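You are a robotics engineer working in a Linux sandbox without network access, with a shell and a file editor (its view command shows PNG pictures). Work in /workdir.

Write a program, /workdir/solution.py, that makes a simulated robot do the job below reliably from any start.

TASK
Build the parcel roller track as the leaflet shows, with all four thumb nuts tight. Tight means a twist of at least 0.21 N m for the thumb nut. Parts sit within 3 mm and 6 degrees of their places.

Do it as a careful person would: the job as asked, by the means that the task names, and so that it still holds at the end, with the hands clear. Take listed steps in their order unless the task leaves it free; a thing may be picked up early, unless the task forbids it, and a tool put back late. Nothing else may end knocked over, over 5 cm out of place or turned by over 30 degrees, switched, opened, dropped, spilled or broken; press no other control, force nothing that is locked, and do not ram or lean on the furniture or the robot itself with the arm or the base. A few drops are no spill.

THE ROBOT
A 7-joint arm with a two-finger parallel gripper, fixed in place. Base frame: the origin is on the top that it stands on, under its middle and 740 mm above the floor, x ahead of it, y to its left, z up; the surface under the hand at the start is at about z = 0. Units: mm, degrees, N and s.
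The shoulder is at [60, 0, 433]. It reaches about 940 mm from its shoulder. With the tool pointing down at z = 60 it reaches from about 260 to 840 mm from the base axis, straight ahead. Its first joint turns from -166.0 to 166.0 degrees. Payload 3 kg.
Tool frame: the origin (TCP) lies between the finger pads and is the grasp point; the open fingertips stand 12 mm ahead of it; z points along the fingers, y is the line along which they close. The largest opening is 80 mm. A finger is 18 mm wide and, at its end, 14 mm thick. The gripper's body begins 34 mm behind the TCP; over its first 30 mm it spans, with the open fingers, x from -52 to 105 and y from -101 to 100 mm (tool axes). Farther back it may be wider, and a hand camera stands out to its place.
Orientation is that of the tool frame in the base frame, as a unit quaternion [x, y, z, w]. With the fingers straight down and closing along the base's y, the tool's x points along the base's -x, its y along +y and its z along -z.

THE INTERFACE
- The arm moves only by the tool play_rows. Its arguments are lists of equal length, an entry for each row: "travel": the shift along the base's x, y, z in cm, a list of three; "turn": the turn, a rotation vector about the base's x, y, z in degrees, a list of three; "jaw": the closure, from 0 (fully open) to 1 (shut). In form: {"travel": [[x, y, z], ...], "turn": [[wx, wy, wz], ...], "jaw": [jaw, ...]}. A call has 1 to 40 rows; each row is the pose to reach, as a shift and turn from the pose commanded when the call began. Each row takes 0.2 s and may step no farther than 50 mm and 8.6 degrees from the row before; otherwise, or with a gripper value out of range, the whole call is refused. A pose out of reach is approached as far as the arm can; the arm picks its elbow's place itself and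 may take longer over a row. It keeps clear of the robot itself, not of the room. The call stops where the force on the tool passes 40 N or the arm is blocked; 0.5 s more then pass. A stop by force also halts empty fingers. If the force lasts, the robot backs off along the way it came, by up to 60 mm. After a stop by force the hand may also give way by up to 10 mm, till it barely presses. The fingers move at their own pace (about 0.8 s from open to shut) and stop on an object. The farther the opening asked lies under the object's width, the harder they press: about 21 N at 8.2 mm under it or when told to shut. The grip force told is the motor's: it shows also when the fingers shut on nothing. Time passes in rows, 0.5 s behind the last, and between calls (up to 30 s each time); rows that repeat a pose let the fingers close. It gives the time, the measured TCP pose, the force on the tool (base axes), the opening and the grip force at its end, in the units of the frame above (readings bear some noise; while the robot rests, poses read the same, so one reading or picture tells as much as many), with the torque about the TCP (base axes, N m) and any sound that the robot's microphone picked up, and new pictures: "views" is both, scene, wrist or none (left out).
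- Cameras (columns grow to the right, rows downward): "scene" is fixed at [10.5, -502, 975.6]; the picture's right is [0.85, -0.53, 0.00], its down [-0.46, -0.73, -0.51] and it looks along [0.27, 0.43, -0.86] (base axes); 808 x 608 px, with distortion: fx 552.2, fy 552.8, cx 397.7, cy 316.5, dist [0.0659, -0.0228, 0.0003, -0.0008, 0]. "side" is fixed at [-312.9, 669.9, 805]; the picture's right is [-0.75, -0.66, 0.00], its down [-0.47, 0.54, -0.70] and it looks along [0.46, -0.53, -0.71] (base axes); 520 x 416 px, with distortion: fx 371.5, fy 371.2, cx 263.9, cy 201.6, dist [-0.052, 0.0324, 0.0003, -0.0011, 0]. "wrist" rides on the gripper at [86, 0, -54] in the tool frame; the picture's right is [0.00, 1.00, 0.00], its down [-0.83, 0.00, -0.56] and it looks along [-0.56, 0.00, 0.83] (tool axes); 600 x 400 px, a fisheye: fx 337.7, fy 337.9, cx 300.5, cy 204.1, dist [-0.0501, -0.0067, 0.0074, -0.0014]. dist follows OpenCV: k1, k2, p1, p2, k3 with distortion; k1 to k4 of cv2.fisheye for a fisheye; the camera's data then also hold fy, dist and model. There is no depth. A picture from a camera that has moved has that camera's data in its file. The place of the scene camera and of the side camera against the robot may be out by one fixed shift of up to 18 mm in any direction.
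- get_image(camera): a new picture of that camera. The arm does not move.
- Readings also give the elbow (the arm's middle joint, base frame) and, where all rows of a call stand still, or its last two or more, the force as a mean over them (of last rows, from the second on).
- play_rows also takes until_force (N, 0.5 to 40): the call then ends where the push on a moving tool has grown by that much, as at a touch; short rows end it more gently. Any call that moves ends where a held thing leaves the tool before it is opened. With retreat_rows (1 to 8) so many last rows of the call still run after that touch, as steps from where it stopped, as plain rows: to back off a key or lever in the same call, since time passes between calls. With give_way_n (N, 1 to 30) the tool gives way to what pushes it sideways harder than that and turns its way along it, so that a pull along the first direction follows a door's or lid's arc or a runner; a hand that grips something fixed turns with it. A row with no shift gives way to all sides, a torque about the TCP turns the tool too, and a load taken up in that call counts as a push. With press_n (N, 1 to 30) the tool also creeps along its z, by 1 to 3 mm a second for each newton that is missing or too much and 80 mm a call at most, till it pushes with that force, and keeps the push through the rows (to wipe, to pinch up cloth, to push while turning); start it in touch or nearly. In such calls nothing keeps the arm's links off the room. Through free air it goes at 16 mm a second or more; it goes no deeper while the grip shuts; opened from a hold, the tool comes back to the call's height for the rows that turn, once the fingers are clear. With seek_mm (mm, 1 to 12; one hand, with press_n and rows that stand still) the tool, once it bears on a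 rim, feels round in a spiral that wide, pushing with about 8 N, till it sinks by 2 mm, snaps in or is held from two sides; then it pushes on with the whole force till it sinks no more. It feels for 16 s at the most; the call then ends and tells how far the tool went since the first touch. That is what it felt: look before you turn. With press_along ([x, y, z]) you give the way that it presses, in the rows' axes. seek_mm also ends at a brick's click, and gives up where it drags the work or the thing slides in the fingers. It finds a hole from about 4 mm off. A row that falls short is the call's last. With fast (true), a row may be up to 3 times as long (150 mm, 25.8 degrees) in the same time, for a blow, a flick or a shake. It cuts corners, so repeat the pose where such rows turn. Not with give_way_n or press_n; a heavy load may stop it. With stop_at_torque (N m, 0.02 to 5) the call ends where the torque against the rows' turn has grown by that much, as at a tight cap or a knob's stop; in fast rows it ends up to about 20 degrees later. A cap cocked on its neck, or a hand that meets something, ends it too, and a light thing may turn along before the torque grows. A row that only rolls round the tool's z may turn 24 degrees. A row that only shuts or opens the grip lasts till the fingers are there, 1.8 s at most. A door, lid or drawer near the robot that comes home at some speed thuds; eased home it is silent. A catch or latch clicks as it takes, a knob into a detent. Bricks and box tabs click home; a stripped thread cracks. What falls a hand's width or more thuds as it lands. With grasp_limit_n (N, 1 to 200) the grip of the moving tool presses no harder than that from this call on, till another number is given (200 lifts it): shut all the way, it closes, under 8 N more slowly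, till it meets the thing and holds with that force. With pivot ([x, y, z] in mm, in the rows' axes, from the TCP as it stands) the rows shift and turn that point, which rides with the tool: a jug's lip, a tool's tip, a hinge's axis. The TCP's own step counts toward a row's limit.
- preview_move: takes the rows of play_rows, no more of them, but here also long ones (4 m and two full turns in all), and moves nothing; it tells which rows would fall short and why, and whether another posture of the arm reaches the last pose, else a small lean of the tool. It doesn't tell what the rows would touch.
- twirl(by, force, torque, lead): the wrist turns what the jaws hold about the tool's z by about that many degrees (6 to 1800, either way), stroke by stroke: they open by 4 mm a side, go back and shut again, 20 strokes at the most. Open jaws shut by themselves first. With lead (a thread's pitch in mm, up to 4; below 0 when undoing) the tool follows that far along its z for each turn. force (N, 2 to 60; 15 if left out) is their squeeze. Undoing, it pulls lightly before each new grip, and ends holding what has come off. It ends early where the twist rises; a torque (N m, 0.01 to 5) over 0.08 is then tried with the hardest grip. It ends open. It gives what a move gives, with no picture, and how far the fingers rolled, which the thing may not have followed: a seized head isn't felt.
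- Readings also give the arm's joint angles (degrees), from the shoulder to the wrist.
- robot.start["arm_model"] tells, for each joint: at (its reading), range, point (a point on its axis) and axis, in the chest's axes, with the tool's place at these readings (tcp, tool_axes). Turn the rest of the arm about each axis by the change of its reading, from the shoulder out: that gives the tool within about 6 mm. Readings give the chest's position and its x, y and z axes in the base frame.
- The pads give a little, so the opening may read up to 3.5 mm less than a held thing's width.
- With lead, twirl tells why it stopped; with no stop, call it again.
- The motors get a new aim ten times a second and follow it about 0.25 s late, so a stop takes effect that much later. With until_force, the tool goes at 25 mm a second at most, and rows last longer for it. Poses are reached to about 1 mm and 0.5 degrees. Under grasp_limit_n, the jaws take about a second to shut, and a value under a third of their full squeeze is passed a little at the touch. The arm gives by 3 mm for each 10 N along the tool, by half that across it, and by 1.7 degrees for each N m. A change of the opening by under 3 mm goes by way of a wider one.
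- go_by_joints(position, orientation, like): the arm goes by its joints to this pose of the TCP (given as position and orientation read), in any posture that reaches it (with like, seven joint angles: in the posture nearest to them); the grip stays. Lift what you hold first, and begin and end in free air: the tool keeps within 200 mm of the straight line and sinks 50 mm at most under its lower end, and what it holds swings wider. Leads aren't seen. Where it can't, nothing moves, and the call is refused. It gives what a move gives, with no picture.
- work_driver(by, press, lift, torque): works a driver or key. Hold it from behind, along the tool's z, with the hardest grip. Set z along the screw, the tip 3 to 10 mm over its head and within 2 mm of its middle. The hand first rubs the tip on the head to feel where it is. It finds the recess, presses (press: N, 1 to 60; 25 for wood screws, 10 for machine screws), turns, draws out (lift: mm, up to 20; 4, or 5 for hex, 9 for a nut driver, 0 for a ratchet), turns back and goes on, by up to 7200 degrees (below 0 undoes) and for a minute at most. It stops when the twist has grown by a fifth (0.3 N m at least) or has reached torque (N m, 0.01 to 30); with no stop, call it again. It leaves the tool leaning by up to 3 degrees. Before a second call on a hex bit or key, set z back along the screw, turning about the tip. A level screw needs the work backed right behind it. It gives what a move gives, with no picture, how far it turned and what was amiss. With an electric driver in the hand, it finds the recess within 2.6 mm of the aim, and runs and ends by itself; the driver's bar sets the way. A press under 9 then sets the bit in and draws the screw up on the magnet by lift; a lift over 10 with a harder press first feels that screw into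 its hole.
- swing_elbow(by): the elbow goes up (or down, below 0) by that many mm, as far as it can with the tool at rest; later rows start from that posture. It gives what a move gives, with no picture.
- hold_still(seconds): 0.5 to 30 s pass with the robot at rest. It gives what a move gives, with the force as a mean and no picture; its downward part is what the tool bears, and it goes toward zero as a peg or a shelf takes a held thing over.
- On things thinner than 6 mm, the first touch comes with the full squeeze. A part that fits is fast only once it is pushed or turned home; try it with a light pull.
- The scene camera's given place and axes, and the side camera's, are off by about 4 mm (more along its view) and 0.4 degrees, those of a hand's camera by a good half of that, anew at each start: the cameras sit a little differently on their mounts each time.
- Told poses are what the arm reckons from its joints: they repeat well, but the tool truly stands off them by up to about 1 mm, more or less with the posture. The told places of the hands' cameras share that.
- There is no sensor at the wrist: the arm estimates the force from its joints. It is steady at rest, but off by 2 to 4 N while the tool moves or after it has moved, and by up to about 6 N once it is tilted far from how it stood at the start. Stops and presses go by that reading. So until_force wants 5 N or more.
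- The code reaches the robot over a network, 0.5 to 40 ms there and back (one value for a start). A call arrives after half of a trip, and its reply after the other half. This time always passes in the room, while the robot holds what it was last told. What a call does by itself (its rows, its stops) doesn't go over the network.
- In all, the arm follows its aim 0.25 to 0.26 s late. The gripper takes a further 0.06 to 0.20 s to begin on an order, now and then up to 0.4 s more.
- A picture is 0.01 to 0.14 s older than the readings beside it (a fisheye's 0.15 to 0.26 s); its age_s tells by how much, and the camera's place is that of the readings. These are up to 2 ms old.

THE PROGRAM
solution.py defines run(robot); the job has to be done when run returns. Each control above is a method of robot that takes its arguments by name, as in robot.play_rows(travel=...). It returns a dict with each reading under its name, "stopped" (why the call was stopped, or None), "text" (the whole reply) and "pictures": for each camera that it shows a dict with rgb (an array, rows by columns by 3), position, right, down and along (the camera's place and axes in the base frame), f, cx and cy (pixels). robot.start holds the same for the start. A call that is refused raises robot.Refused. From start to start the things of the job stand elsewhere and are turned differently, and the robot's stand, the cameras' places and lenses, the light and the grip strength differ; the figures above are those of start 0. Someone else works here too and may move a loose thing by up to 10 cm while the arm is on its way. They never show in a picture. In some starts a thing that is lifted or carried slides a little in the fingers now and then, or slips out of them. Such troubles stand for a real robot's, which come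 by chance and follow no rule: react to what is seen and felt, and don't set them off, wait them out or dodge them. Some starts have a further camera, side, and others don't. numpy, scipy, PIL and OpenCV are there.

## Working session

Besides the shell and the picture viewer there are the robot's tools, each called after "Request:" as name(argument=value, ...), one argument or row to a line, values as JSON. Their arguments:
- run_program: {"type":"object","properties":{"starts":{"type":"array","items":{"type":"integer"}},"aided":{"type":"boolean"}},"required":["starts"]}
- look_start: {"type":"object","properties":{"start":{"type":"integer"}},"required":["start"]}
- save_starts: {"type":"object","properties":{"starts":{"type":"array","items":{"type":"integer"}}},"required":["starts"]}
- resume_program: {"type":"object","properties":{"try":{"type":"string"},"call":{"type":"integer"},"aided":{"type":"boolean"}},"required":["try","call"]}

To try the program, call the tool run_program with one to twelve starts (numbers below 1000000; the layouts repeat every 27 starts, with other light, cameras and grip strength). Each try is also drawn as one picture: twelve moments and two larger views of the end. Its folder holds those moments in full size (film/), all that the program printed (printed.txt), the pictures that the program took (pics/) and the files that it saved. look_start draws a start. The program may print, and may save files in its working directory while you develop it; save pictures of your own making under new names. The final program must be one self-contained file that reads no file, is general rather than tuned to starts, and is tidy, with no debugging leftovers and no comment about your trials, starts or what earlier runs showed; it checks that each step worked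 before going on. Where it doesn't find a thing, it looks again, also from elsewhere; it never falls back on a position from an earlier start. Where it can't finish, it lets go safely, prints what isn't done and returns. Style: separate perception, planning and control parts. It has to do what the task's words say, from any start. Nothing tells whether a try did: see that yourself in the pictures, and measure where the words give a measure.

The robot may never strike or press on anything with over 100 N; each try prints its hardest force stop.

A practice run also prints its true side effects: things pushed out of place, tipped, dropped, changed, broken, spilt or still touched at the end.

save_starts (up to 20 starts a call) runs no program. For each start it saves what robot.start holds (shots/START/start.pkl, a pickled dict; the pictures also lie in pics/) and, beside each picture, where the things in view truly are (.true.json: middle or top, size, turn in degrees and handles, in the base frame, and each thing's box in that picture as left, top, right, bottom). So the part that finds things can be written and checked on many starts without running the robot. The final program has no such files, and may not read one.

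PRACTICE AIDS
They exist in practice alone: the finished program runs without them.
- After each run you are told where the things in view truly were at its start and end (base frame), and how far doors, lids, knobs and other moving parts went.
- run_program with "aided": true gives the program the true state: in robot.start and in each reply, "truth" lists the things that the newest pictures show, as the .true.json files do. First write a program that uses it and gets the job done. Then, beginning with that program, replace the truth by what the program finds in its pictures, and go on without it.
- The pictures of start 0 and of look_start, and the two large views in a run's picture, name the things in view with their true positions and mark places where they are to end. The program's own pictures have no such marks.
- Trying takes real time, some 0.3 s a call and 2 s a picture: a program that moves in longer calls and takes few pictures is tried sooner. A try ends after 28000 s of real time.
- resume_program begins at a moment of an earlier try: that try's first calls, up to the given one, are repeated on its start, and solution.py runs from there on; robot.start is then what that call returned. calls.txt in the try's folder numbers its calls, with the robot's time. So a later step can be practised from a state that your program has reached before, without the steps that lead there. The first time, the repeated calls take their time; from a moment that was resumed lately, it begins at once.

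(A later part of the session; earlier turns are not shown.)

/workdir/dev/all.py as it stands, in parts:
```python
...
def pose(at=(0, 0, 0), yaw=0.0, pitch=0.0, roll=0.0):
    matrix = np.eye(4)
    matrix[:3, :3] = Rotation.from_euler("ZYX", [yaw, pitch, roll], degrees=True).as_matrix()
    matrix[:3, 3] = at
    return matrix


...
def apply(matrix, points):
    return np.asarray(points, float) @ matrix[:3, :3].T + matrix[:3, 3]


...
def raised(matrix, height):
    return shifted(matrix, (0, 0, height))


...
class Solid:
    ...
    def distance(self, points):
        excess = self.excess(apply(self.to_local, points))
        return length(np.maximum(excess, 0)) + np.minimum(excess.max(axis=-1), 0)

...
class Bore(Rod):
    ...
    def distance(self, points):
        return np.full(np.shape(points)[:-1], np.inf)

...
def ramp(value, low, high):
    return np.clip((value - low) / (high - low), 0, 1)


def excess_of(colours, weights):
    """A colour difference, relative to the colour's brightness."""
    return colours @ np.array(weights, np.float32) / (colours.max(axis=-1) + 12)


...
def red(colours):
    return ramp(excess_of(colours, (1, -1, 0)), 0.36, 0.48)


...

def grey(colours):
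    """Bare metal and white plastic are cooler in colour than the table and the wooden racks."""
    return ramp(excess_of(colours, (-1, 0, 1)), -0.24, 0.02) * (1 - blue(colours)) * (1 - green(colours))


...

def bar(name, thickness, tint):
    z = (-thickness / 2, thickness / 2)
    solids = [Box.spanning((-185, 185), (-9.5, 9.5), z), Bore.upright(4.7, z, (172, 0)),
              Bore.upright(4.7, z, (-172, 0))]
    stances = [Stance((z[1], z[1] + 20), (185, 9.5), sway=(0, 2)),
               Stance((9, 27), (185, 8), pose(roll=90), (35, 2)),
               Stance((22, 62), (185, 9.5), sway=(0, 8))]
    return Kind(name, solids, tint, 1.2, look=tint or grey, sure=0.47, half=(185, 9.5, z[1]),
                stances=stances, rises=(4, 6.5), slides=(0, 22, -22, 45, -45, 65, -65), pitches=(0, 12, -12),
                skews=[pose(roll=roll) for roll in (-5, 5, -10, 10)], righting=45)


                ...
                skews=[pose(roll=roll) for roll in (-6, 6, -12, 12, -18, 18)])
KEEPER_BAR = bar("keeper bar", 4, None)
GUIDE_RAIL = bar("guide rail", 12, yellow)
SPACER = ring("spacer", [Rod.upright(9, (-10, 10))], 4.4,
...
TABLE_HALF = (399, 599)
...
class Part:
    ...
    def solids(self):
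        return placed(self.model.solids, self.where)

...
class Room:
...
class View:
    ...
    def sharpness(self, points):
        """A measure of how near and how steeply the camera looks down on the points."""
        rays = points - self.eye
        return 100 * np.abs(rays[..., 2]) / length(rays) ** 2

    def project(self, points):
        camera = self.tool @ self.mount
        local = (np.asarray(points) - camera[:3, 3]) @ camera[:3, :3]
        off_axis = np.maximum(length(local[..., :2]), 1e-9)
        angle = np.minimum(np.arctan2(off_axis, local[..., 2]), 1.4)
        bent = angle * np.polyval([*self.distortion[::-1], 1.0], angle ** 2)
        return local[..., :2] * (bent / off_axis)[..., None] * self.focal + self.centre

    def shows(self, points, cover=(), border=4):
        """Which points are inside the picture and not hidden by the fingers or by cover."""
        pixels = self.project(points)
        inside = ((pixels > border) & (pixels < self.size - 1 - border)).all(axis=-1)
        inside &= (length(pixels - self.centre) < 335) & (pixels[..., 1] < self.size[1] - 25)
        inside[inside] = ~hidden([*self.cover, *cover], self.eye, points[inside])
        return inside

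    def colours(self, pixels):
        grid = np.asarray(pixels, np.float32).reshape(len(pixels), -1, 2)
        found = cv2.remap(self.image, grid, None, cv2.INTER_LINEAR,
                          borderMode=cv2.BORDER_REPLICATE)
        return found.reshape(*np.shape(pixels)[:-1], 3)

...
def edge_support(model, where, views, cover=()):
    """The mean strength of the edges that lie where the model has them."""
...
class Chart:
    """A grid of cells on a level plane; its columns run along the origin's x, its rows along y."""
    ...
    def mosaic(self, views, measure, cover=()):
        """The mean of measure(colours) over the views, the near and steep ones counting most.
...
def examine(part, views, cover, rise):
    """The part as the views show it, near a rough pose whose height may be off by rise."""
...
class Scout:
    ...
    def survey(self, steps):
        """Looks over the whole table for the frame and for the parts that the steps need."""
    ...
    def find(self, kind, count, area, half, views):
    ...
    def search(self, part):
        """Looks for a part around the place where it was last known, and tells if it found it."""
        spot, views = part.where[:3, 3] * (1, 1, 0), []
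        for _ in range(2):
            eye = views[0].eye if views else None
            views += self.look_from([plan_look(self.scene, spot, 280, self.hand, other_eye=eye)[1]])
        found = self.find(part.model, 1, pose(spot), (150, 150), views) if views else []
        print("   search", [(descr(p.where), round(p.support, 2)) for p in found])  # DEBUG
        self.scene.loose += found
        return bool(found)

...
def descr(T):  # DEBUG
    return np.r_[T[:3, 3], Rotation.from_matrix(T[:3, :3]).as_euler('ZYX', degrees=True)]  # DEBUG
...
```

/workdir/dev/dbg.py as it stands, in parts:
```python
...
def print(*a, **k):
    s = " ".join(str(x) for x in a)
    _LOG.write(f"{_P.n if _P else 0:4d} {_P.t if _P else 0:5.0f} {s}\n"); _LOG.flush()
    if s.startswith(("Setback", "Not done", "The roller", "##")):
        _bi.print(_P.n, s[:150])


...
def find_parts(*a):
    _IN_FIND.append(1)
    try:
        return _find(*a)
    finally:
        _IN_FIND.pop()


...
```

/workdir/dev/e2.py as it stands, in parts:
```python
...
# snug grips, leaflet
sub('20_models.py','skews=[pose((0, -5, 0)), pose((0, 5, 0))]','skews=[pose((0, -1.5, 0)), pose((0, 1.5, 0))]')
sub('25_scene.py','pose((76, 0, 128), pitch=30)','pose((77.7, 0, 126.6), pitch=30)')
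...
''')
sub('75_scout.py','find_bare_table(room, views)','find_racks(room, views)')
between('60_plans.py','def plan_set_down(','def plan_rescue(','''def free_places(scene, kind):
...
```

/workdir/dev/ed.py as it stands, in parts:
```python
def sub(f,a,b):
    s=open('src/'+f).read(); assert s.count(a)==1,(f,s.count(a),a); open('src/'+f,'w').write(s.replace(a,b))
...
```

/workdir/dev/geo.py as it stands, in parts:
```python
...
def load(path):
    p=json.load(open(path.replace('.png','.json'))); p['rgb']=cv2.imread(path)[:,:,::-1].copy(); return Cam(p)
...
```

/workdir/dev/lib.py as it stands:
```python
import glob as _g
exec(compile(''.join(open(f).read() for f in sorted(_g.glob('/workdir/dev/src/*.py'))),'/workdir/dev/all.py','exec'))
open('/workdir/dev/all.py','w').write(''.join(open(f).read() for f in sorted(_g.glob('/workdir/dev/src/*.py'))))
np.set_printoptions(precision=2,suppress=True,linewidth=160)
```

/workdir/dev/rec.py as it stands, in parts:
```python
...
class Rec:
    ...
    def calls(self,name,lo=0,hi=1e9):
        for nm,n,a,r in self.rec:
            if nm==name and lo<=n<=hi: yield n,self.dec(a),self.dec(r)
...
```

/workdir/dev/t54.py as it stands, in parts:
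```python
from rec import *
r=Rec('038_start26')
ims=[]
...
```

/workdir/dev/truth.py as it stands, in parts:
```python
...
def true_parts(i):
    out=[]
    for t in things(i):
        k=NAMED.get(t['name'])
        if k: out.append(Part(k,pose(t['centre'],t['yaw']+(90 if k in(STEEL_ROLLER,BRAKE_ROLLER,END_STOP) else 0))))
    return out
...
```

```bash
cd /workdir/dev; cat src/60_plans.py; cat dbg.py; cat rec.py; cat lg.sh
```

```text
# ======================================================================================
# Planning: the order of the work, and the grips
# ======================================================================================

BACK_OFF, LIFT_OFF = 55.0, 25.0
LEAST_EFFORT, REGRIP_COST = 0.7, 25.0
STUD_SHOULDER, NUT_OPENING = 70.0, 35.0


@dataclass(eq=False)
class Step:
    """A part's place in the frame's axes.

    On its way down the part can catch at the ledges, and it may be let go at any of the drops;
    both are heights above its seat. It then stays within play of the seat.
    """
    kind: Kind
    seat: np.ndarray
    ledges: tuple
    drops: tuple
    play: float = 3.5


def leaflet_steps():
    def on_studs(kind, z, drops, places):
        ledges = [ledge + kind.half[2] - z for ledge in (STUD_TOP, STUD_SHOULDER)]
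        return [Step(kind, pose((*at, z)), ledges, drops) for at in places]

    rollers = [STEEL_ROLLER] * 4 + [BRAKE_ROLLER, STEEL_ROLLER, BRAKE_ROLLER]
    rails = [(0, -78), (0, 78)]
    return ([Step(rollers[slot], pose((NOTCHES[slot], 0, 34), 90), (10,), (4, 15), 4)
             for slot in (0, 2, 4, 6, 1, 3, 5)]
            + [Step(END_STOP, pose((NOTCHES[-1], 0, 55), 90), (10,), (2,), 3)]
            + on_studs(KEEPER_BAR, 42, (14, 22, 27, 36), rails)
            + on_studs(SPACER, 54, (2, 12, 22, 32), STUDS)
            + on_studs(GUIDE_RAIL, 70, (1, 8, 13), rails)
            + [Step(THUMB_NUT, pose((*at, 83.5)), (14,), (8,), 11) for at in STUDS])


@dataclass
class Errand:
    """A short stroke of the tool along a way; the arm begins it at hover, in the posture joints.

    A pick names its part, the part's pose in the closed fingers and its width between them.
    A delivery has the part's seat and the height above it at which it is let go. At a nut, the
    wrist has room to turn to and fro by stroke.
    """
    cost: float = np.inf
    way: list = None
    hover: np.ndarray = None
    joints: np.ndarray = None
    opening: float = 0.0
    part: Part = None
    held: np.ndarray = None
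    width: float = 0.0
    seat: np.ndarray = None
    drop: float = 0.0
    stroke: float = 0.0

    @property
    def tool(self):
        return self.way[-1]


def cheapest(*errands):
    return min(errands, key=lambda errand: errand.cost)


def backed_off(tool, by):
    return shifted(tool, -by * tool[:3, 2])


def tilt(tool):
    return float(np.degrees(np.arccos(np.clip(-tool[2, 2], -1, 1))))


def reaching_way(tool):
    backed = [backed_off(tool, by) for by in (BACK_OFF, 25, 10, 0)]
    return [raised(backed[0], LIFT_OFF)] + backed


def sinking_way(tool, height):
    return [raised(tool, share * height) for share in (1, 0.6, 0.3, 0.12, 0)]


def hovers(tool):
    """Poses from which to reach a pose; those beside it keep more room from the robot's base."""
    outward = unit((tool[:3, 3] - SHOULDER) * (1, 1, 0))
    if apart(tool, pose(SHOULDER)) > 300:
        return [tool]
    return [tool, shifted(tool, 25 * outward + (0, 0, 25)), shifted(tool, 60 * outward + (0, 0, 25))]


def staged(errand, hand, scene):
    """The errand with its first posture filled in, and with what that posture costs."""
    onward = easy_postures(errand.tool, hand, scene.airspace(20), -1)
    best, cost = Errand(), errand.cost + 12 * sum(are_close(errand.tool, tool, 12, 9) for tool in scene.failed)
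    for extra, hover in enumerate(hovers(errand.way[0]) if len(onward[0]) else ()):
        effort, joints = best_stance(hover, hand, scene.airspace(), onward)
        best = cheapest(best, replace(errand, cost=cost + extra + effort, hover=hover, joints=joints))
    return best


def easiest(errands, opening, obstacles, scene, load=None, bound=np.inf):
    """The best of some errands, if it costs less than bound."""
    best, hand = Errand(), hand_spheres(opening, load)
    errands = sorted(errands, key=lambda errand: errand.cost)
    while errands and errands[0].cost + LEAST_EFFORT < min(bound, best.cost):
        some, errands = errands[:40], errands[40:]
        for errand, cost in zip(some, crowding([errand.way for errand in some], opening, obstacles)):
            errand.cost, errand.opening = errand.cost + cost, opening
        for errand in sorted(some, key=lambda errand: errand.cost):
            if errand.cost + LEAST_EFFORT < min(bound, best.cost):
                best = cheapest(best, staged(errand, hand, scene))
    return best


def approach_opening(kind, skew=np.eye(4)):
    """How far the fingers open to pass a part, which may lie askew or off-centre between them."""
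    slant = np.arccos(skew[1, 1])
    spare = 2.5 if skew[1, 3] else 6 if kind.is_roller or kind.is_bar else 9
    return (kind.width + 20 * np.sin(slant)) / np.cos(slant) + spare


def turning_cost(scene, part, turned):
    """A cost for giving a part another pose by the closing fingers; a roller needs room to swing."""
    if not part.model.is_roller or are_close(part.where, turned, 3, 1):
        return 0.0
    centres, radii = outline_spheres(part.model, turned)
    if gap(scene.obstacles(part)[1:], centres, radii) < 0:
        return np.inf
    return 12.0 * (scene.racks.query(centres[:, :2])[0].min() < radii[0])


def plan_pick(scene, part, grip, skew, bound):
    """The easiest way to take a part with a grip (the tool's pose in the part's axes)."""
    kind, errands = part.model, []
    for end in (1, -1):
        middle = pose((end * grip[0, 3], 0, 0))
        turned = part.where @ middle @ skew @ inverse(middle)
        cost = turning_cost(scene, part, turned)
        tools = [turned @ twin @ grip for twin in kind.twins if twin[0, 0] * end > 0]
        errands += [Errand(cost + tilt(tool) / 12, reaching_way(tool)) for tool in tools
                    if cost < bound and tilt(tool) < 57 and within_reach(tool)]
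    pick = easiest(errands, approach_opening(kind, skew), scene.obstacles(part), scene, bound=bound)
    return replace(pick, part=part, held=inverse(grip), width=kind.width)


def plan_place(scene, step, held):
    """The stroke that brings a held part (its pose in the tool's axes) down to its seat."""
    errands = []
    height = STUD_TOP + 22 + step.kind.half[2] - step.seat[2, 3]
    for twin, drop in itertools.product(step.kind.twins, step.drops):
        seated = scene.frame @ step.seat @ twin @ inverse(held)
        if twin[2, 2] > 0.999 and tilt(seated) < 50:
            way = sinking_way(raised(seated, drop), height - drop)
            errands.append(Errand((drop - step.drops[0]) / 10, way, seat=step.seat @ twin, drop=drop))
    return easiest(errands, step.kind.width + 4, scene.obstacles(), scene, Part(step.kind, held))


def grips(kind):
    """The (cost, grip, skew) of each way to hold a part, the plainest first."""
    skews = [(0, np.eye(4))] + [(4 + 3 * (index // 2), skew) for index, skew in enumerate(kind.skews)]
    found = [(abs(slide) / 8 + abs(pitch) / 15 + (rise - kind.rises[0]) + extra,
              pose((slide, 0, rise), pitch=pitch) @ DOWN, skew) for slide, pitch, rise, (extra, skew)
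             in itertools.product(kind.slides, kind.pitches, kind.rises, skews)]
    return sorted(found, key=lambda option: option[0])


def plan_transfer(scene, parts, step):
    """The easiest pick of one of the parts, if possible with a grip that suits the seat too."""
    best, placing = Errand(), {}
    for cost, grip, skew in grips(step.kind) if parts else ():
        least = cost + min(placing.values(), default=0) % REGRIP_COST
        if least + 1.5 >= best.cost:
            break
        pick = Errand()
        for part in parts:
            pick = cheapest(pick, plan_pick(scene, part, grip, skew, min(pick.cost, best.cost - least)))
        if pick.part:
            if grip.tobytes() not in placing:
                placing[grip.tobytes()] = min(plan_place(scene, step, pick.held).cost, REGRIP_COST)
            best = cheapest(best, replace(pick, cost=pick.cost + cost + placing[grip.tobytes()]))
    return best


def turn_between(first, second, share=1.0):
    """The least turn, or a share of it, that takes one direction to another."""
    axis = np.cross(first, second)
    return twist(np.r_[0, 0, 0, unit(axis) * share * np.degrees(np.arctan2(length(axis), first @ second))])


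def rest_height(kind, turned):
    """How high a part's middle is when it touches the table in some orientation."""
    points = np.vstack([solid.edges(inverse(turned)[:3, 2] * -1000, 3)[0] for solid in kind.solids])
    return -(points @ turned[2, :3]).min()


def free_places(scene, kind):
    """Some poses on the bare table, within easy reach, that leave room for a part and the fingers."""
    cells = Chart(scene.room.table, np.subtract(TABLE_HALF, 50), 12).points.reshape(-1, 3)
    things = scene.things() + OWN_BASE + scene.room.furniture
    free = cells[(scene.racks.query(cells[:, :2])[0] > 40) & (gap(things, cells[:, None] + (0, 0, 30), 0) > 42)]
    spots = free[np.argsort(np.abs(length(free - SHOULDER * (1, 1, 0)) - 470))][::3]
    places, index = [], spatial.cKDTree(free)
    for yaw in range(0, 360, 15 if kind.is_bar else 30):
        body = apply(pose(yaw=yaw), np.vstack([kind.skin, kind.ends * 1.07]) * (1, 1, 0))
        fitting = spots[index.query(spots[:, None] + body)[0].max(axis=1) < 9]
        places += [pose(spot, yaw) for spot in fitting[:120:8]]
    return places


def plan_set_down(scene, load, opening):
    """The stroke that leaves a held part on the bare table, as nearly upright as the hand allows."""
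    kind, errands, places = load.model, [], free_places(scene, load.model)
    upright = inverse(load.where)
    for slant in np.arange(0, min(kind.righting, tilt(upright)) + 1, 9):
        lean = turn_between(upright[:3, 2], DOWN[:3, 2], slant / max(tilt(upright), 1))
        height = rest_height(kind, lean)
        for place, drop in itertools.product(places, (0, 10, 20, 32) if slant else (0, 6)):
            tool = raised(place, height + drop) @ lean @ upright
            errands.append(Errand(slant / 8 + drop / 4, sinking_way(tool, 85)))
    return easiest(errands, opening, scene.obstacles(), scene, load)


def plan_rescue(scene, part):
    """The pick for a part that has to be laid down elsewhere before it can go to its seat."""
    kind, options = part.model, []
    edgewise = [twin @ pose(roll=roll) for twin in kind.twins for roll in (90, -90) if kind.is_bar]
    for twin in [*kind.twins, *edgewise]:
        where = part.where @ twin
        if abs(where[2, 1]) > (0.7 if kind.is_bar else 0.1) or (kind.is_roller and where[2, 2] < 0):
            continue
        level = pose(where[:3, 3], heading(where[:3, 1]) - 90)
        squared = pose(where[:3, 3]) @ turn_between(where[:3, 1], level[:3, 1]) @ pose(-where[:3, 3]) @ part.where
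        width = 2 * np.abs(twin[:3, 1]) @ kind.half if kind.is_bar else kind.width
        rises = (np.abs(twin[:3, 2]) @ kind.half + 2 if kind.is_bar else kind.rises[0], 4)
        for slide, lean, rise in itertools.product(kind.slides, (0, 15, -15, 28, -28, 38, 47, 55), rises):
            tool = level @ pose((slide, 0, max(rise, 14.5 - where[2, 3])), pitch=lean) @ DOWN
            held = inverse(tool) @ squared
            if kind is not THUMB_NUT and held[2, 2] > 0:
                held = held @ pose(roll=180)
            options.append(Errand(abs(slide) / 8 + abs(lean) / 12 + tilt(inverse(held)) / 6 + (rise < rises[0]),
                                  reaching_way(tool), part=part, held=held, width=width))
    return easiest(options, approach_opening(kind), scene.obstacles(part), scene)


def plan_fetch(scene, parts, step):
    pick = plan_transfer(scene, parts, step)
    return pick if pick.part else cheapest(pick, *[plan_rescue(scene, part) for part in parts])


def plan_next(scene, todo):
    """The next step and the loose part for it.

    The rollers may go in in any order. A part that lies on the frame or against it goes first,
    before the work hems it in.
    """
    block, choices = FRAME_BLOCK.moved(scene.frame), {}
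    for step in todo:
        if step.kind is todo[0].kind or step.kind.is_roller:
            choices.setdefault(step.kind, (step, [part for part in scene.loose if part.model is step.kind]))
    for limit in (65, np.inf):
        for step, parts in choices.values():
            pick = plan_fetch(scene, [part for part in parts if block.distance(part.where[:3, 3]) < limit], step)
            if pick.part:
                return step, pick.part
    return todo[0], next(iter(choices[todo[0].kind][1]), None)


def plan_exit(scene, pick, load):
    """The poses by which a gripped part leaves its place without meeting the robot or the room."""
    on_studs = FRAME_BLOCK.moved(scene.frame).distance(pick.tool[:3, 3]) < 10
    lifted = raised(pick.tool, STUD_TOP + 30 - pick.tool[2, 3] if on_studs else LIFT_OFF)
    spheres = hand_spheres(pick.width, load)[len(hand_spheres(0)):]
    ways = []
    for slide in (0, 30, -30, 60, -60, 90, -90) if load.model.is_bar else (0,):
        shift = unit((pick.tool @ load.where)[:3, 0] * (1, 1, 0)) * slide
        way = [lifted, shifted(lifted, shift), shifted(pick.hover, shift)]
        between = np.linspace(way[1], way[2], 6)[3:]
        room = gap(OWN_BASE + scene.room.furniture, carried(between, spheres), spheres[:, 3]).min()
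        ways.append((abs(slide) / 30 + shortfall(room, 25) / 4, way if slide else way[::2]))
    return min(ways, key=lambda way: way[0])[1]


def plan_spin(scene, nut):
    """The errand that sets the fingers round a nut, and a stroke that the wrist has room for."""
    hand, best, errands = hand_spheres(NUT_OPENING), Errand(), []
    tools = np.array([pose(nut[:3, 3] + (0, 0, THUMB_NUT.rises[0]), yaw) @ DOWN for yaw in range(0, 360, 5)])
    centres = carried(tools, hand)
    room = np.minimum(gap(OWN_BASE, centres, hand[:, 3]), gap(scene.room.furniture, centres, hand[:, 3]) - 6)
    for index, stroke in itertools.product(range(len(tools)), (120, 90, 60, 30)):
        least = room.take(index + np.arange(-stroke // 10, stroke // 10 + 1), mode="wrap").min()
        if least > 0 and (stroke == 30 or index % 3 == 0):
            errands.append(Errand(240 / stroke + shortfall(least, 14) / 2, sinking_way(tools[index], 40),
                                  opening=NUT_OPENING, stroke=stroke))
    for errand in sorted(errands, key=lambda errand: errand.cost):
        if errand.cost + LEAST_EFFORT < best.cost:
            errand = staged(errand, hand, scene)
            if errand.hover is not None and np.abs(errand.joints[6] - JOINT_RANGE[6]).min() > errand.stroke / 2 + 15:
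                best = cheapest(best, errand)
    return best


# ---- development hooks (not part of the final program)
import pickle as _pk, time as _tm, builtins as _bi
_LOG = open("log.txt", "w"); _REC = []; _STATES = {}; _TRUTH = {}; _TOOLS = {}


class _Proxy:
    def __init__(self, robot):
        self._r, self.n, self.t, self.Refused, self.start = robot, 0, 0.0, robot.Refused, robot.start

    def __getattr__(self, name):
        def call(**k):
            self.n += 1
            r = getattr(self._r, name)(**k)
            self.t = r.get("time_s", self.t)
            if k.get("views"):
                _TRUTH[self.n] = r.get("truth")
            if r.get("sound") or "heard" in r["text"]:
                print("   sound", r.get("sound") or r["text"][r["text"].find("heard") - 30:][:120])
            return r
        return call


_P = None


def print(*a, **k):
    s = " ".join(str(x) for x in a)
    _LOG.write(f"{_P.n if _P else 0:4d} {_P.t if _P else 0:5.0f} {s}\n"); _LOG.flush()
    if s.startswith(("Setback", "Not done", "The roller", "##")):
        _bi.print(_P.n, s[:150])


def _enc(x):
    if isinstance(x, View):
        return ("view", x.number, x.tool, _enc(x.cover))
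    if isinstance(x, Stance):
        return next(("stance", k.name, i) for k in KINDS for i, s in enumerate(k.stances) if s is x)
    if isinstance(x, Model):
        return ("model", x.name)
    if isinstance(x, Solid):
        return ("solid", type(x).__name__, np.float32(x.frame[:3]), np.float32(x.half))
    if isinstance(x, (Part, Scene, Room, Step, Fit, Errand)):
        return ("obj", type(x).__name__, {k: _enc(v) for k, v in x.__dict__.items()})
    if isinstance(x, (list, tuple)):
        return ("list", [_enc(v) for v in x])
    return ("raw", x)


def _record(name):
    inner = globals()[name]

    def outer(*a):
        args = _enc(a); r = inner(*a)
        if name != "examine" or not _IN_FIND:
            _REC.append((name, _P.n, args, _enc(r)))
        return r
    globals()[name] = outer


_IN_FIND = []
_find = find_parts


def find_parts(*a):
    _IN_FIND.append(1)
    try:
        return _find(*a)
    finally:
        _IN_FIND.pop()


for _n in ("examine", "fit_held", "fit_seated", "measure_frame", "find_parts"):
    _record(_n)
_look = Arm.look


def _look2(self):
    v = _look(self); v.number = _P.n; _TOOLS[_P.n] = (self.tool, self.opening)
    return v


Arm.look = _look2
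_advance = Builder.advance


def _dump(b):
    c = b.arm.calibration
    _pk.dump(dict(rec=_REC, states=_STATES, truth=_TRUTH, tools=_TOOLS, cal=(c.mount, c.gain) if c else None), open("rec.pkl", "wb"))


def _advance2(self):
    _STATES[_P.n] = _enc([self.scene, self.todo, self.slack, self.arm.load, self.arm.joints])
    _dump(self)
    _advance(self)


Builder.advance = _advance2


def _prepare(builder):
    pass


def run(robot):
    global _P
    _P = _Proxy(robot); t0 = _tm.time()
    builder = Builder(_P)
    _prepare(builder)
    try:
        builder.build()
        builder.finish()
    except BaseException:
        import traceback; print("## " + traceback.format_exc()[-140:]); print(traceback.format_exc())
    _dump(builder)
    print(f"## robot {_P.t:.0f} s, real {_tm.time() - t0:.0f} s, cpu {_tm.process_time():.0f} s")
from truth import *
MODELS={m.name:m for m in KINDS+[FRAME]}
class Rec:
    def __init__(self,run):
        self.dir=glob.glob(f'/workdir/runs/*{run}')[-1]; d=pickle.load(open(self.dir+'/rec.pkl','rb')); self.__dict__.update(d); self.cache={}; self.files=dict(zip(sorted(self.truth),sorted(glob.glob(self.dir+'/pics/*_wrist.png'),key=lambda f:int(f.split('/')[-1].split('_')[0]))[1:]))
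    def view(self,n,tool=None):
        if n not in self.cache:
            v=View(pic(self.files[n]),np.eye(4) if tool is None else tool,80); v.mount=self.cal[0]; v.image=v.image*self.cal[1]; v.number=n
            if len(self.cache)>30: self.cache.clear()
            self.cache[n]=v
        return copy.copy(self.cache[n])
    def dec(self,x):
        t=x[0]
        if t=='view': v=self.view(x[1],x[2]); v.tool=x[2]; v.cover=self.dec(x[3]); return v
        if t=='stance': return MODELS[x[1]].stances[x[2]]
        if t=='model': return MODELS[x[1]]
        if t=='solid': return globals()[x[1]](np.vstack([np.float64(x[2]),(0,0,0,1)]),x[3])
        if t=='obj':
            o=globals()[x[1]].__new__(globals()[x[1]]); o.__dict__.update({k:self.dec(v) for k,v in x[2].items()}); return o
        if t=='list': return [self.dec(v) for v in x[1]]
        return x[1]
    def calls(self,name,lo=0,hi=1e9):
        for nm,n,a,r in self.rec:
            if nm==name and lo<=n<=hi: yield n,self.dec(a),self.dec(r)
    def state(self,n):
        return self.dec(self.states[max(k for k in self.states if k<=n)])
    def true(self,n,part):
        T=self.truth.get(n) or []
        if isinstance(T,dict): T=T.get('things',T)
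        T=[t for t in T if t['name']==part.model.name]
        t=min(T,key=lambda t:length(t['centre']-part.where[:3,3]),default=None)
        return t if t and length(t['centre']-part.where[:3,3])<25 else None
#!/bin/bash
# lg.sh run lo hi
awk -v lo=${2:-0} -v hi=${3:-99999} '$1>=lo && $1<=hi' /workdir/runs/*$1/log.txt | sed 's/; the commanded pose[^[]*/ /; s/stopped in row//; s/the force on the tool //; s/changed by as much as was asked/asked/; s/  */ /g' | cut -c1-${4:-130}
```

```bash
cd /workdir/dev; cat > t57.py <<'E'
from rec import *
r=Rec('038_start26')
for n,a,res in r.calls('examine',60,130):
    if res.model is GUIDE_RAIL and a[3]:
        pts=apply(res.where,res.model.skin+(0,0,6))
        print(n,round(res.support,2))
        for v in a[1]:
            m=v.shows(pts,a[2])
            if m.any():
                c=v.colours(v.project(pts[m])[:,None])[:,0]
                side=v.colours(v.project(pts[m]+res.where[:3,1]*20)[:,None])[:,0]
                print('  ',v.number,np.median(c,0),np.median(side,0),round(float(np.median(excess_of(c,(0,1,-1)))),2),round(float(np.median(excess_of(side,(0,1,-1)))),2), round(edge_support(res.model,res.where,[v],a[2]),2))
print(r.cal[1])
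E
OMP_NUM_THREADS=1 python3 t57.py; cat truth.py | head -60; cat t27b.py
```

```text
73 0.38
   70 [256.38 251.25 162.8 ] [254.53 245.96 224.05] 0.33 0.09 0.3
   73 [215.19 168.61  34.84] [193.72 184.01 163.16] 0.59 0.1 0.53
77 0.37
   70 [256.3  251.24 162.83] [254.53 245.95 224.05] 0.33 0.09 0.3
   73 [215.11 168.56  34.77] [193.59 184.   163.08] 0.59 0.1 0.53
   77 [242.03 217.01 147.25] [222.75 211.64 194.01] 0.31 0.08 0.31
86 0.57
   84 [214.38 170.16  48.03] [182.47 173.17 153.71] 0.54 0.1 0.58
   86 [182.35 144.13  42.04] [183.58 173.14 153.28] 0.53 0.1 0.55
89 0.47
   84 [214.17 169.79  47.98] [182.76 173.69 153.73] 0.54 0.1 0.56
   86 [182.25 144.    41.99] [183.77 173.27 153.43] 0.53 0.1 0.52
   89 [228.94 205.53 139.24] [210.42 199.72 181.71] 0.3 0.08 0.31
[1.01 1.02 0.97]
from util import *
def things(i):
    out={}
    for f in sorted(glob.glob(f'/workdir/shots/{i}/pics/*.true.json')):
        for t in json.load(open(f))['things']: out[(t['name'],tuple(t['centre']))]=t
    return list(out.values())
def frame_of(i):
    t=[t for t in things(i) if t['name']=='track frame'][0]; return pose((*t['centre'][:2],0),t['yaw'])
RUNS={int(d.split('start')[-1]):d for d in sorted(glob.glob('/workdir/runs/01[12]_start*')+glob.glob('/workdir/runs/005_*'))}
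def ringv(n):
    vs=[view(f) for f in sorted(glob.glob(RUNS[n]+"/pics/*_wrist.png"))[1:]]; c=Calibration(vs); return [c.correct(v) for v in vs]
NAMED={k.name:k for k in (STEEL_ROLLER,BRAKE_ROLLER,END_STOP,KEEPER_BAR,GUIDE_RAIL,SPACER,THUMB_NUT)}
def true_parts(i):
    out=[]
    for t in things(i):
        k=NAMED.get(t['name'])
        if k: out.append(Part(k,pose(t['centre'],t['yaw']+(90 if k in(STEEL_ROLLER,BRAKE_ROLLER,END_STOP) else 0))))
    return out
def furnish(T,L): return [s.grown(4) for s in placed(FURNITURE,T)+[LEAFLET_BOARD.moved(L)]]
SURV={int(d.split('start')[-1]):d for d in sorted(glob.glob('/workdir/runs/03[123]_start*'))}
def survey(n):
    d=pickle.load(open(SURV[n]+'/survey.pkl','rb')); vs=[]
    for x in d['views']:
        v=View.__new__(View); v.__dict__.update(x); v.image=np.float32(v.image)*d['gain']; v.cover=placed(finger_solids(80),v.tool); v.fields={}; vs.append(v)
    if n==76:
        for v in vs: v.image=v.image/d['gain']; v.mount=CAMERA_MOUNT
        c=Calibration(vs[:5]); vs=[c.correct(v) for v in vs]
    return Room(d['table'],d['leaflet']),vs
from rec import *
import sys
R=pickle.load(open('rooms2.pkl','rb'))
STOCK={GUIDE_RAIL:2,KEEPER_BAR:2,BRAKE_ROLLER:2,STEEL_ROLLER:5,END_STOP:1,THUMB_NUT:4,SPACER:4}
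for arg in sys.argv[1:]:
    if arg.isdigit():
        n=int(arg); _,vs=survey(n); sc=Scene(Room(*R[n][:2]),R[n][2],None)
    else:
        r=Rec(arg); n=int(arg.split('start')[1]); vs=next(r.calls('find_parts'))[1][4]; s=r.dec(r.states[min(k for k in r.states if k)])[0]; sc=Scene(s.room,s.frame,None)
    tp=true_parts(n%27); t=time.time(); out=[]; S=Scout(None); S.scene=sc
    for k,c in STOCK.items():
        ps=S.find(k,c,sc.room.table,TABLE_HALF,vs); sc.loose+=ps; o=[]
        for p in ps:
            d=min([length(p.where[:3,3]-q.where[:3,3]) for q in tp if q.model is k]+[99])
            o.append(f'{p.support*100:.0f}'+(f'*{d:.0f}' if 4<d<40 else '?' if d>=40 and not k.is_ring else '')+('' if p.stance is k.stances[0] else f'S{k.stances.index(p.stance)}'))
        out.append(','.join(o)+(' MISSING' if len(ps)<c else ''))
    print(arg,' | '.join(out),round(time.time()-t),flush=True)
```

```bash
cd /workdir/dev; cat > t58.py <<'E'
from rec import *
R=pickle.load(open('rooms2.pkl','rb'))
for n in range(54,81):
    _,vs=survey(n); room=Room(*R[n][:2])
    tp=[p for p in true_parts(n%27) if p.model is GUIDE_RAIL]
    ch=Chart(raised(room.table,4),np.subtract(TABLE_HALF,15),8)
    m,seen=ch.mosaic(vs,lambda c:np.dstack([excess_of(c,(0,1,-1)),excess_of(c,(1,0,-1))-red(c),excess_of(c,(1,-1,0))]),room.cover)
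    far=seen&(np.min([p.solids[0].distance(ch.points) for p in tp],0)>15)
    rack=far&(m[...,1]>np.median(m[...,1][seen])+0.17)
    vals=[];rg=[]
    for p in tp:
        pts=apply(p.where,p.model.skin+(0,0,6))
        for v in vs:
            k=v.shows(pts,room.cover)&(v.sharpness(pts)>0.2)
            if k.any(): c=v.colours(v.project(pts[k])[:,None])[:,0]; vals+=list(excess_of(c,(0,1,-1))); rg+=list(excess_of(c,(1,-1,0)))
    print(n,'table',np.percentile(m[...,0][far&~rack],[50,95]).round(2).tolist(),'rack',np.percentile(m[...,0][rack],[50,95]).round(2).tolist(),'rail',np.percentile(vals,[10,25,50]).round(2).tolist())
E
OMP_NUM_THREADS=1 python3 t58.py
```

```text
54 table [0.1, 0.11] rack [0.21, 0.29] rail [0.45, 0.51, 0.56]
55 table [0.1, 0.12] rack [0.24, 0.39] rail [0.56, 0.62, 0.65]
56 table [0.11, 0.14] rack [0.25, 0.33] rail [0.57, 0.59, 0.62]
57 table [0.1, 0.12] rack [0.22, 0.3] rail [0.43, 0.52, 0.58]
58 table [0.1, 0.11] rack [0.21, 0.27] rail [0.43, 0.49, 0.53]
59 table [0.1, 0.12] rack [0.24, 0.3] rail [0.54, 0.6, 0.63]
60 table [0.11, 0.14] rack [0.24, 0.35] rail [0.52, 0.55, 0.62]
61 table [0.1, 0.13] rack [0.24, 0.34] rail [0.39, 0.52, 0.61]
62 table [0.09, 0.11] rack [0.23, 0.4] rail [0.54, 0.58, 0.62]
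63 table [0.09, 0.12] rack [0.24, 0.3] rail [0.38, 0.57, 0.63]
64 table [0.12, 0.14] rack [0.25, 0.39] rail [0.51, 0.56, 0.6]
65 table [0.1, 0.13] rack [0.24, 0.42] rail [0.53, 0.59, 0.62]
66 table [0.1, 0.11] rack [0.22, 0.27] rail [0.45, 0.49, 0.54]
67 table [0.09, 0.12] rack [0.25, 0.44] rail [0.6, 0.64, 0.66]
68 table [0.09, 0.11] rack [0.23, 0.36] rail [0.53, 0.57, 0.6]
69 table [0.1, 0.12] rack [0.25, 0.38] rail [0.56, 0.6, 0.64]
70 table [0.09, 0.11] rack [0.23, 0.32] rail [0.54, 0.57, 0.6]
71 table [0.1, 0.12] rack [0.24, 0.37] rail [0.6, 0.61, 0.64]
72 table [0.1, 0.11] rack [0.22, 0.27] rail [0.43, 0.48, 0.53]
73 table [0.1, 0.13] rack [0.24, 0.42] rail [0.53, 0.59, 0.63]
74 table [0.11, 0.13] rack [0.25, 0.42] rail [0.54, 0.59, 0.66]
75 table [0.09, 0.11] rack [0.22, 0.33] rail [0.42, 0.51, 0.58]
76 table [0.11, 0.13] rack [0.24, 0.47] rail [0.56, 0.62, 0.65]
77 table [0.1, 0.14] rack [0.25, 0.33] rail [0.57, 0.6, 0.63]
78 table [0.1, 0.13] rack [0.24, 0.36] rail [0.55, 0.58, 0.62]
79 table [0.1, 0.11] rack [0.24, 0.38] rail [0.58, 0.62, 0.66]
80 table [0.11, 0.14] rack [0.25, 0.35] rail [0.47, 0.53, 0.62]
```

```bash
cd /workdir/dev; cat > e.py <<'E'
from ed import *
sub('20_models','''def grey(colours):''','''def yellowish(colours):
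    """Yellow, even where glare has washed it out."""
    return ramp(excess_of(colours, (0, 1, -1)), 0.2, 0.34)


def grey(colours):''')
sub('20_models','def bar(name, thickness, tint):','def bar(name, thickness, tint, look):')
sub('20_models','look=tint or grey, sure=0.47','look=look, sure=0.47')
sub('20_models','bar("keeper bar", 4, None)','bar("keeper bar", 4, None, grey)')
sub('20_models','bar("guide rail", 12, yellow)','bar("guide rail", 12, yellowish, yellow)')
sub('75_scout','''        found = self.find(part.model, 1, pose(spot), (150, 150), views) if views else []''','''        reach = 130 + part.model.half[0]
        found = self.find(part.model, 1, pose(spot), (reach, reach), views) if views else []''')
E
cat ed.py; python3 e.py; cat build.py; cat util.py | head -30
```

```text
def sub(f,a,b):
    s=open('src/'+f).read(); assert s.count(a)==1,(f,s.count(a),a); open('src/'+f,'w').write(s.replace(a,b))
def between(f,a,b,new):
    s=open('src/'+f).read(); i=s.index(a); j=s.index(b,i) if b else len(s); open('src/'+f,'w').write(s[:i]+new+s[j:])
import sys,glob
src=''.join(open(f).read() for f in sorted(glob.glob('/workdir/dev/src/*.py')))
args=[a for a in sys.argv[1:] if a!='final']
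if 'final' in sys.argv: src=''.join(l for l in src.splitlines(True) if '# DEBUG' not in l)
for f in args: src+='\n\n'+open('/workdir/dev/'+f).read()
open('/workdir/solution.py','w').write(src.rstrip('\n')+'\n')
from lib import *
import json,glob,pickle,time
def pic(path):
    p=json.load(open(path.replace('.png','.json'))); p['rgb']=cv2.imread(path)[:,:,::-1].copy(); return p
def told(p):
    T=pose(p['position']); T[:3,:3]=Rotation.from_matrix(np.array([p[n] for n in ('right','down','along')]).T).as_matrix(); return T@inverse(CAMERA_MOUNT)
def view(path,gap=80):
    p=pic(path); return View(p,told(p),gap)
def save(n,im): cv2.imwrite('/workdir/v/'+n+'.png',np.ascontiguousarray(np.clip(im,0,255).astype(np.uint8)[:,:,::-1]))
def overlay(view,items,scale=2,cover=()):
    im=cv2.resize(np.clip(view.image,0,255).astype(np.uint8),None,fx=scale,fy=scale,interpolation=cv2.INTER_CUBIC)
    for model,where in items:
        t=Trace(view,model,where,2,cover)
        if not len(t.points): continue
        o,w=t.nearest_edges()
        for u,a,b in zip(t.pixels,o,w):
            cv2.circle(im,tuple((((u+0.5)*scale-0.5)*8).astype(int)),8,(0,255,0) if abs(a)<1 and b>0.25 else (255,0,0),-1,cv2.LINE_AA,3)
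    return im
def grid(ims,cols):
    ims=list(ims)
    while len(ims)%cols: ims.append(ims[0]*0)
    return np.vstack([np.hstack(ims[i:i+cols]) for i in range(0,len(ims),cols)])
def label(im,t):
    im=np.ascontiguousarray(np.clip(im,0,255).astype(np.uint8)); cv2.putText(im,str(t),(5,18),0,0.55,(255,0,255),2); return im
def ortho(v,frame,xr,yr,res):
    X,Y=np.meshgrid(np.arange(*xr,res),np.arange(*yr,res)); P=apply(frame,np.stack([X,Y,0*X],-1)); return v.colours(v.project(P))
def descr(T):
    return np.r_[T[:3,3],Rotation.from_matrix(T[:3,:3]).as_euler('ZYX',degrees=True)]
def mdesc(M): return M[:3,3].round(2),rotation_vector(M@inverse(CAMERA_MOUNT)).round(2)
M0=twist((0,0,0,-.16,0,.04))@CAMERA_MOUNT; M0[:3,3]=(86.1,0.05,-53.85)Traceback (most recent call last):
  File "/workdir/dev/e.py", line 2, in <module>
    sub('20_models','''def grey(colours):''','''def yellowish(colours):
    ~~~^^^^^^^^^^^^^^^^^^^^^^^^^^^^^^^^^^^^^^^^^^^^^^^^^^^^^^^^^^^^^^^^
        """Yellow, even where glare has washed it out."""
        ^^^^^^^^^^^^^^^^^^^^^^^^^^^^^^^^^^^^^^^^^^^^^^^^^
    ...<2 lines>...
    
    
    def grey(colours):''')
    ^^^^^^^^^^^^^^^^^^^^^^
  File "/workdir/dev/ed.py", line 2, in sub
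    s=open('src/'+f).read(); assert s.count(a)==1,(f,s.count(a),a); open('src/'+f,'w').write(s.replace(a,b))
      ~~~~^^^^^^^^^^
FileNotFoundError: [Errno 2] No such file or directory: 'src/20_models'
```

```bash
cd /workdir/dev; sed -i "s/'20_models'/'20_models.py'/; s/'75_scout'/'75_scout.py'/" e.py; python3 e.py; cat lib.py; python3 build.py dbg.py; cat > t59.py <<'E'
from rec import *
r=Rec('038_start26')
for n,a,res in r.calls('examine',60,130):
    if res.model is GUIDE_RAIL and a[3]:
        p=examine(*a); print(n,round(res.support,2),round(p.support,2),[round(edge_support(p.model,p.where,[v],a[2]),2) for v in a[1]])
for n,a,res in r.calls('find_parts',60,130):
    a=list(a); a[3]=(315,315); t=time.time(); print(n,a[0].name,[(descr(p.where),round(p.support,2)) for p in find_parts(*a)],[round(p.support,2) for p in res],time.time()-t)
E
OMP_NUM_THREADS=1 python3 t59.py
```

```text
import glob as _g
exec(compile(''.join(open(f).read() for f in sorted(_g.glob('/workdir/dev/src/*.py'))),'/workdir/dev/all.py','exec'))
open('/workdir/dev/all.py','w').write(''.join(open(f).read() for f in sorted(_g.glob('/workdir/dev/src/*.py'))))
np.set_printoptions(precision=2,suppress=True,linewidth=160)
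73 0.38 0.55 [0.53, 0.59]
77 0.37 0.54 [0.53, 0.59, 0.48]
86 0.57 0.63 [0.63, 0.63]
89 0.47 0.56 [0.61, 0.59, 0.46]
68 guide rail [(array([154.9 , 483.23,   4.2 ,  16.75,   0.06,  -0.  ]), 0.56)] [0.39] 1.0205748081207275
81 guide rail [(array([154.18, 482.83,   4.58,  16.74,  -0.36,  -0.  ]), 0.54)] [0.57] 1.0151135921478271
116 guide rail [(array([139.1 , 537.87,   4.66,   0.02,   0.04,  -0.  ]), 0.58)] [] 0.988671064376831
```

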